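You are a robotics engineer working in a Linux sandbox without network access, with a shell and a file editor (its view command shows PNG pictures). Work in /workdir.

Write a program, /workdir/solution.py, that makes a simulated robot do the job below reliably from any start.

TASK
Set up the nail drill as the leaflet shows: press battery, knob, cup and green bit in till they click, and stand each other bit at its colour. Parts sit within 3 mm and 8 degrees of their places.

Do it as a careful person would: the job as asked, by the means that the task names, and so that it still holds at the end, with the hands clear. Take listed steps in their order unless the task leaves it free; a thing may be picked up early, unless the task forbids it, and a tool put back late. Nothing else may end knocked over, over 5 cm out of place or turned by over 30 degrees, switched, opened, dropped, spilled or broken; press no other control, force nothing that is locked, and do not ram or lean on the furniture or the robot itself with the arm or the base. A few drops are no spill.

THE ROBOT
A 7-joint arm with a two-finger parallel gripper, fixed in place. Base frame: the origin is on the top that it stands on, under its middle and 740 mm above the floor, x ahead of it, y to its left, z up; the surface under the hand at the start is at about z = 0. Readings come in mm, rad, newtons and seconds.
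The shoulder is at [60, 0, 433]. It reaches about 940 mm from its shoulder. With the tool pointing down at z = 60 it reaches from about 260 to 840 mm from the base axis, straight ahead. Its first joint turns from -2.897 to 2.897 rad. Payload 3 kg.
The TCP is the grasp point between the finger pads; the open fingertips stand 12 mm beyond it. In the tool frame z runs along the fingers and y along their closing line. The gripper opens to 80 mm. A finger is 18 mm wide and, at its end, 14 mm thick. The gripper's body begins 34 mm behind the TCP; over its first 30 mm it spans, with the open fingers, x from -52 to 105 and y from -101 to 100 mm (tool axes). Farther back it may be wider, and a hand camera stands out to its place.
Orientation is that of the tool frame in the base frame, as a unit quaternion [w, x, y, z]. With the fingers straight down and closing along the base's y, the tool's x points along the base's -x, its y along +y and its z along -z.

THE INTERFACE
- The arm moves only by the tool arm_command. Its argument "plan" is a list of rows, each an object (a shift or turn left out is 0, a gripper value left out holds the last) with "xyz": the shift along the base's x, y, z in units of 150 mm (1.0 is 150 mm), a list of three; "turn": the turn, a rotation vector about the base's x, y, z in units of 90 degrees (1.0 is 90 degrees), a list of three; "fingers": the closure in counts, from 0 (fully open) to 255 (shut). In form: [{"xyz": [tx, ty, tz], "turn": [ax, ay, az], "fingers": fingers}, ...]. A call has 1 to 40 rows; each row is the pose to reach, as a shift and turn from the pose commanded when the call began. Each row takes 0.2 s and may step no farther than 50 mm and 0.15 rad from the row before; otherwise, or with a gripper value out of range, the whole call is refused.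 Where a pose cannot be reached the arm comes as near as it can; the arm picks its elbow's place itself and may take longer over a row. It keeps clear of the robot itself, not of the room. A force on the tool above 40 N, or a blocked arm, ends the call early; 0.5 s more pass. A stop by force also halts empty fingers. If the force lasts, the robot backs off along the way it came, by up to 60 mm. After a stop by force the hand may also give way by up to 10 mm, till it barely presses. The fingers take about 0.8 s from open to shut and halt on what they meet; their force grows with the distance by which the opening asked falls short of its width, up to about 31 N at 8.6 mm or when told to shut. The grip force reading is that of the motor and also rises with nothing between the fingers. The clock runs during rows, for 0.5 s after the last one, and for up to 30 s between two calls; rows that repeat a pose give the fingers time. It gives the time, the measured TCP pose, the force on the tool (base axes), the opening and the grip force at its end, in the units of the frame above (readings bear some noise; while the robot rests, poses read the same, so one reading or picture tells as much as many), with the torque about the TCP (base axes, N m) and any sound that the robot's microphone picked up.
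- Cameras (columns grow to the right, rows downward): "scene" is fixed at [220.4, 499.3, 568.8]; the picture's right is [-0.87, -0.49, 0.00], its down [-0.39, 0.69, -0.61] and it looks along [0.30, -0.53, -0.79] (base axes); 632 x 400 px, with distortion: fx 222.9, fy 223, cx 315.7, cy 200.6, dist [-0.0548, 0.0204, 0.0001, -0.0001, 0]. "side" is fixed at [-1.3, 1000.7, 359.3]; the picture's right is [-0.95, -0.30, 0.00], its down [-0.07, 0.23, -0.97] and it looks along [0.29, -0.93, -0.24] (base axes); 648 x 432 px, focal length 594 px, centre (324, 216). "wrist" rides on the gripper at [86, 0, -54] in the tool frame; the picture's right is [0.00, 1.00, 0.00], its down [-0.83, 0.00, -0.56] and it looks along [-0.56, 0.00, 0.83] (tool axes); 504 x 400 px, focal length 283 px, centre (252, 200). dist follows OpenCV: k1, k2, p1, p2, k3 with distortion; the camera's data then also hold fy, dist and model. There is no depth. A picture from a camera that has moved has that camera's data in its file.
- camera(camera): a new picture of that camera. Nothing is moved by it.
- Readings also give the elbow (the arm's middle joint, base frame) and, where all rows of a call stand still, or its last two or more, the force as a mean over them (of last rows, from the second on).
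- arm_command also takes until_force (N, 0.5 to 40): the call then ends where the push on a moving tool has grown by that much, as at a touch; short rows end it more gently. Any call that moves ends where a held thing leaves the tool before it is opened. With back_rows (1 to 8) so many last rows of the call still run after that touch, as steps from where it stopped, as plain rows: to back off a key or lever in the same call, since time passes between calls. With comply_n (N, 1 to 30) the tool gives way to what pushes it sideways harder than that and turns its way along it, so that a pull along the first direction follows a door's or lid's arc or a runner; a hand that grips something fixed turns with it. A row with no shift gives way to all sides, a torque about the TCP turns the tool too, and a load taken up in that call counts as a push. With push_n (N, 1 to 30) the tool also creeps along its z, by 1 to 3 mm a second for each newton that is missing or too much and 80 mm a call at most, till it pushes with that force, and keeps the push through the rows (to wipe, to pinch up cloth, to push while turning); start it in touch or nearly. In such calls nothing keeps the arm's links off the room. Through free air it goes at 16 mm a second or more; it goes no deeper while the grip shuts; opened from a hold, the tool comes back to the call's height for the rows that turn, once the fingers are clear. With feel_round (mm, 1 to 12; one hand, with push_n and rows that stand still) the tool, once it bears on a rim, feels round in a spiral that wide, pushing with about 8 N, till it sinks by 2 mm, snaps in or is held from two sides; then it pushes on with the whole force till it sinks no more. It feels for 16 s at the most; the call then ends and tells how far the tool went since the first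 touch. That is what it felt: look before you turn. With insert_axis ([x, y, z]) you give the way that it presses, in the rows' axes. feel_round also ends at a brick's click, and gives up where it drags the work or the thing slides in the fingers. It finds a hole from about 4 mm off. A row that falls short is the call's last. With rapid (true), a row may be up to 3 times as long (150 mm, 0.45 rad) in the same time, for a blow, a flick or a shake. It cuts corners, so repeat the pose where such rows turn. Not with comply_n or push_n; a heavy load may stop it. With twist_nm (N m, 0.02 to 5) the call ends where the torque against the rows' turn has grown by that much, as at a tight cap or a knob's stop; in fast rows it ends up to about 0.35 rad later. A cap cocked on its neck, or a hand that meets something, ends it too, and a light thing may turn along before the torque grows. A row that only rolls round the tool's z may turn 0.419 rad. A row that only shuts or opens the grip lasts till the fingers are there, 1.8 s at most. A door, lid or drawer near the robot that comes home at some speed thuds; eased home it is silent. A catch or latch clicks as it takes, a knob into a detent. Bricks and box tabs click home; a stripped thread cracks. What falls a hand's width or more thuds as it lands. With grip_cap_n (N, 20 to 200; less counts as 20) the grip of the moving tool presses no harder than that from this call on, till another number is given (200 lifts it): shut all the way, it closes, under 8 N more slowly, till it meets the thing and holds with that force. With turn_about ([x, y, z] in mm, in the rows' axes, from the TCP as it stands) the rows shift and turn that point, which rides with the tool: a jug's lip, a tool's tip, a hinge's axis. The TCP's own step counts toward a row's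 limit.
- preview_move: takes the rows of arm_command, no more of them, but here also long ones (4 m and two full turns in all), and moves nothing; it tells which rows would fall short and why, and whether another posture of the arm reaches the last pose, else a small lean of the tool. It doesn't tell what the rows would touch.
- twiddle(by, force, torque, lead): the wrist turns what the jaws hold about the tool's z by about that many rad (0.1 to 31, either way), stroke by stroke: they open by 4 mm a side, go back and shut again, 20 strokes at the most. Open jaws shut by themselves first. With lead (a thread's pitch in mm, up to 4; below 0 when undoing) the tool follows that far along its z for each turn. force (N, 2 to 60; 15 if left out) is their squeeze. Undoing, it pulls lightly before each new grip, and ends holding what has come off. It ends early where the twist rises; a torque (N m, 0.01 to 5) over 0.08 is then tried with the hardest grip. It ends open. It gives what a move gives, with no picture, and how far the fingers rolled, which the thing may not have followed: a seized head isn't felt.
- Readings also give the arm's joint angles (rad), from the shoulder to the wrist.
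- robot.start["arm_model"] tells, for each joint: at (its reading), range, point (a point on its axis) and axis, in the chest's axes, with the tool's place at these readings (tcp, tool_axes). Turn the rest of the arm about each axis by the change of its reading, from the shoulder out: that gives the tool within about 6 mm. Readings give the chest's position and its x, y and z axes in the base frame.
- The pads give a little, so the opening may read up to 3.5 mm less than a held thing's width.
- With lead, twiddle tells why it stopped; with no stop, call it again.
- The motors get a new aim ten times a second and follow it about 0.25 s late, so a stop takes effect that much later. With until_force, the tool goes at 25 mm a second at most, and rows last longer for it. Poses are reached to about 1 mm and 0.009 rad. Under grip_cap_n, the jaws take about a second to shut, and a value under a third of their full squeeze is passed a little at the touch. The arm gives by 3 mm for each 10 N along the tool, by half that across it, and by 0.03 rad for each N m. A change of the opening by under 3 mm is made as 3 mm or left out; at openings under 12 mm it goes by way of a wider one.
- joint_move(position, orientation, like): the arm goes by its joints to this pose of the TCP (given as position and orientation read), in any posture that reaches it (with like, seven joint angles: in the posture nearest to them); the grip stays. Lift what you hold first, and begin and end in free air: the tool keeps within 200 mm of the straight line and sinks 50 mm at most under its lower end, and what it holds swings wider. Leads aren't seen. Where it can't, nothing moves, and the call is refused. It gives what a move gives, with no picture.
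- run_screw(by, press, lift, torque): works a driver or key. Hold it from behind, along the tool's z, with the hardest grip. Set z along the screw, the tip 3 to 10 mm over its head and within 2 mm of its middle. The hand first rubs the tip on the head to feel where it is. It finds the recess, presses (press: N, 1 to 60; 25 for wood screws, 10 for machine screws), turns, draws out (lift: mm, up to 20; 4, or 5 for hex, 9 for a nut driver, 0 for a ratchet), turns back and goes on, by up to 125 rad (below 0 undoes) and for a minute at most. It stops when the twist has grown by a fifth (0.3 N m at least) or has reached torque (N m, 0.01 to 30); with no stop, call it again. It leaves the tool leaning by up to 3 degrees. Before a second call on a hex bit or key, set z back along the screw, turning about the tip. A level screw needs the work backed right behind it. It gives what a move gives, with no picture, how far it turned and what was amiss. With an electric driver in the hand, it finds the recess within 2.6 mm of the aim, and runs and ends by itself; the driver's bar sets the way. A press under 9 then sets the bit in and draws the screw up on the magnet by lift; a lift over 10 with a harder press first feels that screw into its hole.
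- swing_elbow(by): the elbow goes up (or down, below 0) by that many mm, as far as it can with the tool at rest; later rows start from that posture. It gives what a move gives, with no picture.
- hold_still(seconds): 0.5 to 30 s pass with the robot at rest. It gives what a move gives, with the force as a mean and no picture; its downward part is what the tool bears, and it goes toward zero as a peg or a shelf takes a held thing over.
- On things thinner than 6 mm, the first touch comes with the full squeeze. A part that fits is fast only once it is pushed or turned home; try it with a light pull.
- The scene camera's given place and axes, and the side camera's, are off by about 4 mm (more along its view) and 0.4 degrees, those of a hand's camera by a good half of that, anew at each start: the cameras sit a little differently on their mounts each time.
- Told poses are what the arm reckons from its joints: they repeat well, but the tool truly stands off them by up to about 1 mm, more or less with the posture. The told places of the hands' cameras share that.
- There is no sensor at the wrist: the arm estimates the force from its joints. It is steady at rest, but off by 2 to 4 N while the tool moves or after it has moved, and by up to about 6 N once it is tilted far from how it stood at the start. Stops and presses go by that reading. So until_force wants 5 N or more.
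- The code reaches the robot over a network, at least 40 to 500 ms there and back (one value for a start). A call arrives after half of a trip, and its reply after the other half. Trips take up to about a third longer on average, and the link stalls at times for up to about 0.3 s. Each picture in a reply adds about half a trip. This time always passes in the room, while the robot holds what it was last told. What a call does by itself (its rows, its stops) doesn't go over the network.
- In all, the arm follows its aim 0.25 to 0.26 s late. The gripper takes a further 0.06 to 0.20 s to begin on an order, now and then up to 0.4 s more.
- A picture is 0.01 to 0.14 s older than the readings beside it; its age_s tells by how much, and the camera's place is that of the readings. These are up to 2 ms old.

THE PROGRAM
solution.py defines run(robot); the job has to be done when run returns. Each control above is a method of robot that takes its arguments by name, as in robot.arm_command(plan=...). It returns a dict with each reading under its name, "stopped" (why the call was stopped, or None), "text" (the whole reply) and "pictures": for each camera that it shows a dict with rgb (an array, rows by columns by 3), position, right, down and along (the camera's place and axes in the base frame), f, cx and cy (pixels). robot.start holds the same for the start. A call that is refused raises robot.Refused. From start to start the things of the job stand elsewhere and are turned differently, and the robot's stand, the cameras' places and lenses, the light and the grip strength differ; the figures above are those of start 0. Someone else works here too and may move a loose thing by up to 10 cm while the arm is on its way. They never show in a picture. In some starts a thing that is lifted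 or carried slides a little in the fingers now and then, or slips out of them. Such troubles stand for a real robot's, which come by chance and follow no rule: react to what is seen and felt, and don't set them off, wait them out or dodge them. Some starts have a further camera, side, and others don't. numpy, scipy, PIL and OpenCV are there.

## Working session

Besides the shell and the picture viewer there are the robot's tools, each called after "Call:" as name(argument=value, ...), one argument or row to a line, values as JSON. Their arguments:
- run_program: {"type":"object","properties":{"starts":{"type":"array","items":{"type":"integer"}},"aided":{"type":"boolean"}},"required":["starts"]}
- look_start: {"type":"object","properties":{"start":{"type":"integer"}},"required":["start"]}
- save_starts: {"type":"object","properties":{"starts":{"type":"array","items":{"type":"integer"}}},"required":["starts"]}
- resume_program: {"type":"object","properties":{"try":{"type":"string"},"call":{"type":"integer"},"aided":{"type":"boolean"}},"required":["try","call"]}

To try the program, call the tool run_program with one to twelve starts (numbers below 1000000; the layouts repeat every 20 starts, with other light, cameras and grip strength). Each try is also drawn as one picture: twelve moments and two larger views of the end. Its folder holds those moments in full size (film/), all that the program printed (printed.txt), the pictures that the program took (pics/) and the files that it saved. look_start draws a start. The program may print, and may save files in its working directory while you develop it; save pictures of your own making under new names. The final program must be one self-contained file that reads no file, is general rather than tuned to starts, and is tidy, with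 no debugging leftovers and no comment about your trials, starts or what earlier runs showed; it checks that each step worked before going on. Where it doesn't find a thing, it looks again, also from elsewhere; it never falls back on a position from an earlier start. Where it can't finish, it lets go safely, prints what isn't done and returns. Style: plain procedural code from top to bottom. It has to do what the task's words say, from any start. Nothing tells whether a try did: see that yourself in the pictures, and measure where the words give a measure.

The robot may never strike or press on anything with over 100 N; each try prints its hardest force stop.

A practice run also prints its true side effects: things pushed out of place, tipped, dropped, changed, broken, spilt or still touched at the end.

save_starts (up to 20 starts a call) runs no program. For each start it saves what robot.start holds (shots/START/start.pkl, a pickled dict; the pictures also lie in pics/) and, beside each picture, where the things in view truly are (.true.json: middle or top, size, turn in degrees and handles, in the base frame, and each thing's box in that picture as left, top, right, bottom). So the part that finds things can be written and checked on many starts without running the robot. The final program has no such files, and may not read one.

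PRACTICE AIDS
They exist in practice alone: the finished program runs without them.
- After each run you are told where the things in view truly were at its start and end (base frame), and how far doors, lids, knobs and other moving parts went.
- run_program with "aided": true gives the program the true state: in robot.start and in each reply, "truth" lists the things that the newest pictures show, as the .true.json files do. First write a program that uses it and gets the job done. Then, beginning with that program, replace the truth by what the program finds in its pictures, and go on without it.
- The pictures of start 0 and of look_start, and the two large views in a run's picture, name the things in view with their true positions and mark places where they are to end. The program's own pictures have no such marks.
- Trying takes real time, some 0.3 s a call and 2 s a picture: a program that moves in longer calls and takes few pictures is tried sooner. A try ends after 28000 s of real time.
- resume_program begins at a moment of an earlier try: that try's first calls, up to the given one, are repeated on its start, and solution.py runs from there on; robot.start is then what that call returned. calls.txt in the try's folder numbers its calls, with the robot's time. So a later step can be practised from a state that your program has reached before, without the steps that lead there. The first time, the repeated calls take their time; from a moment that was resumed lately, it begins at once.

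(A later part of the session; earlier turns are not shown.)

View /workdir/runs/057_start467/film.png

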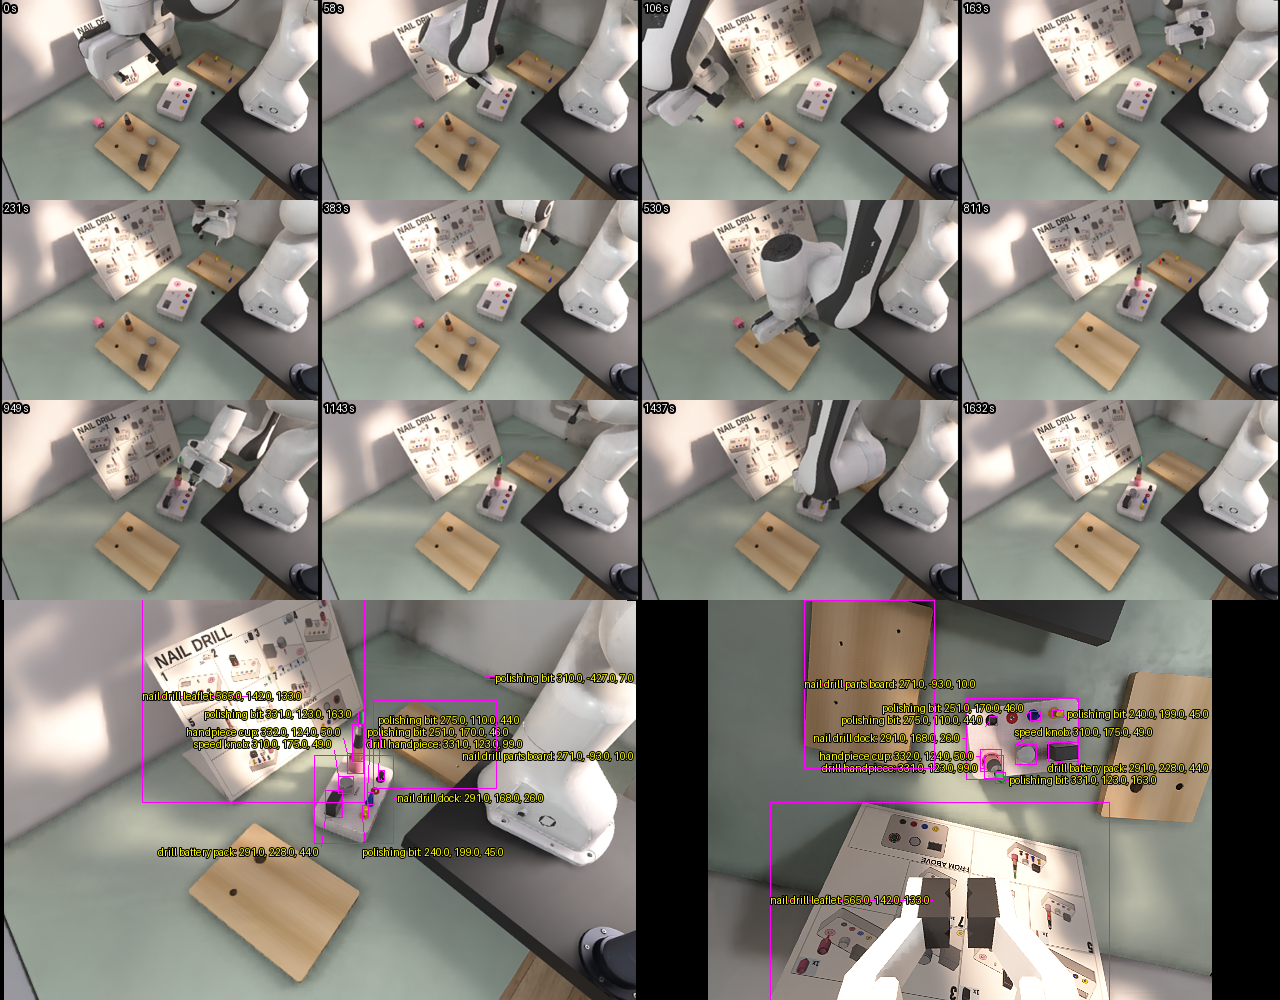

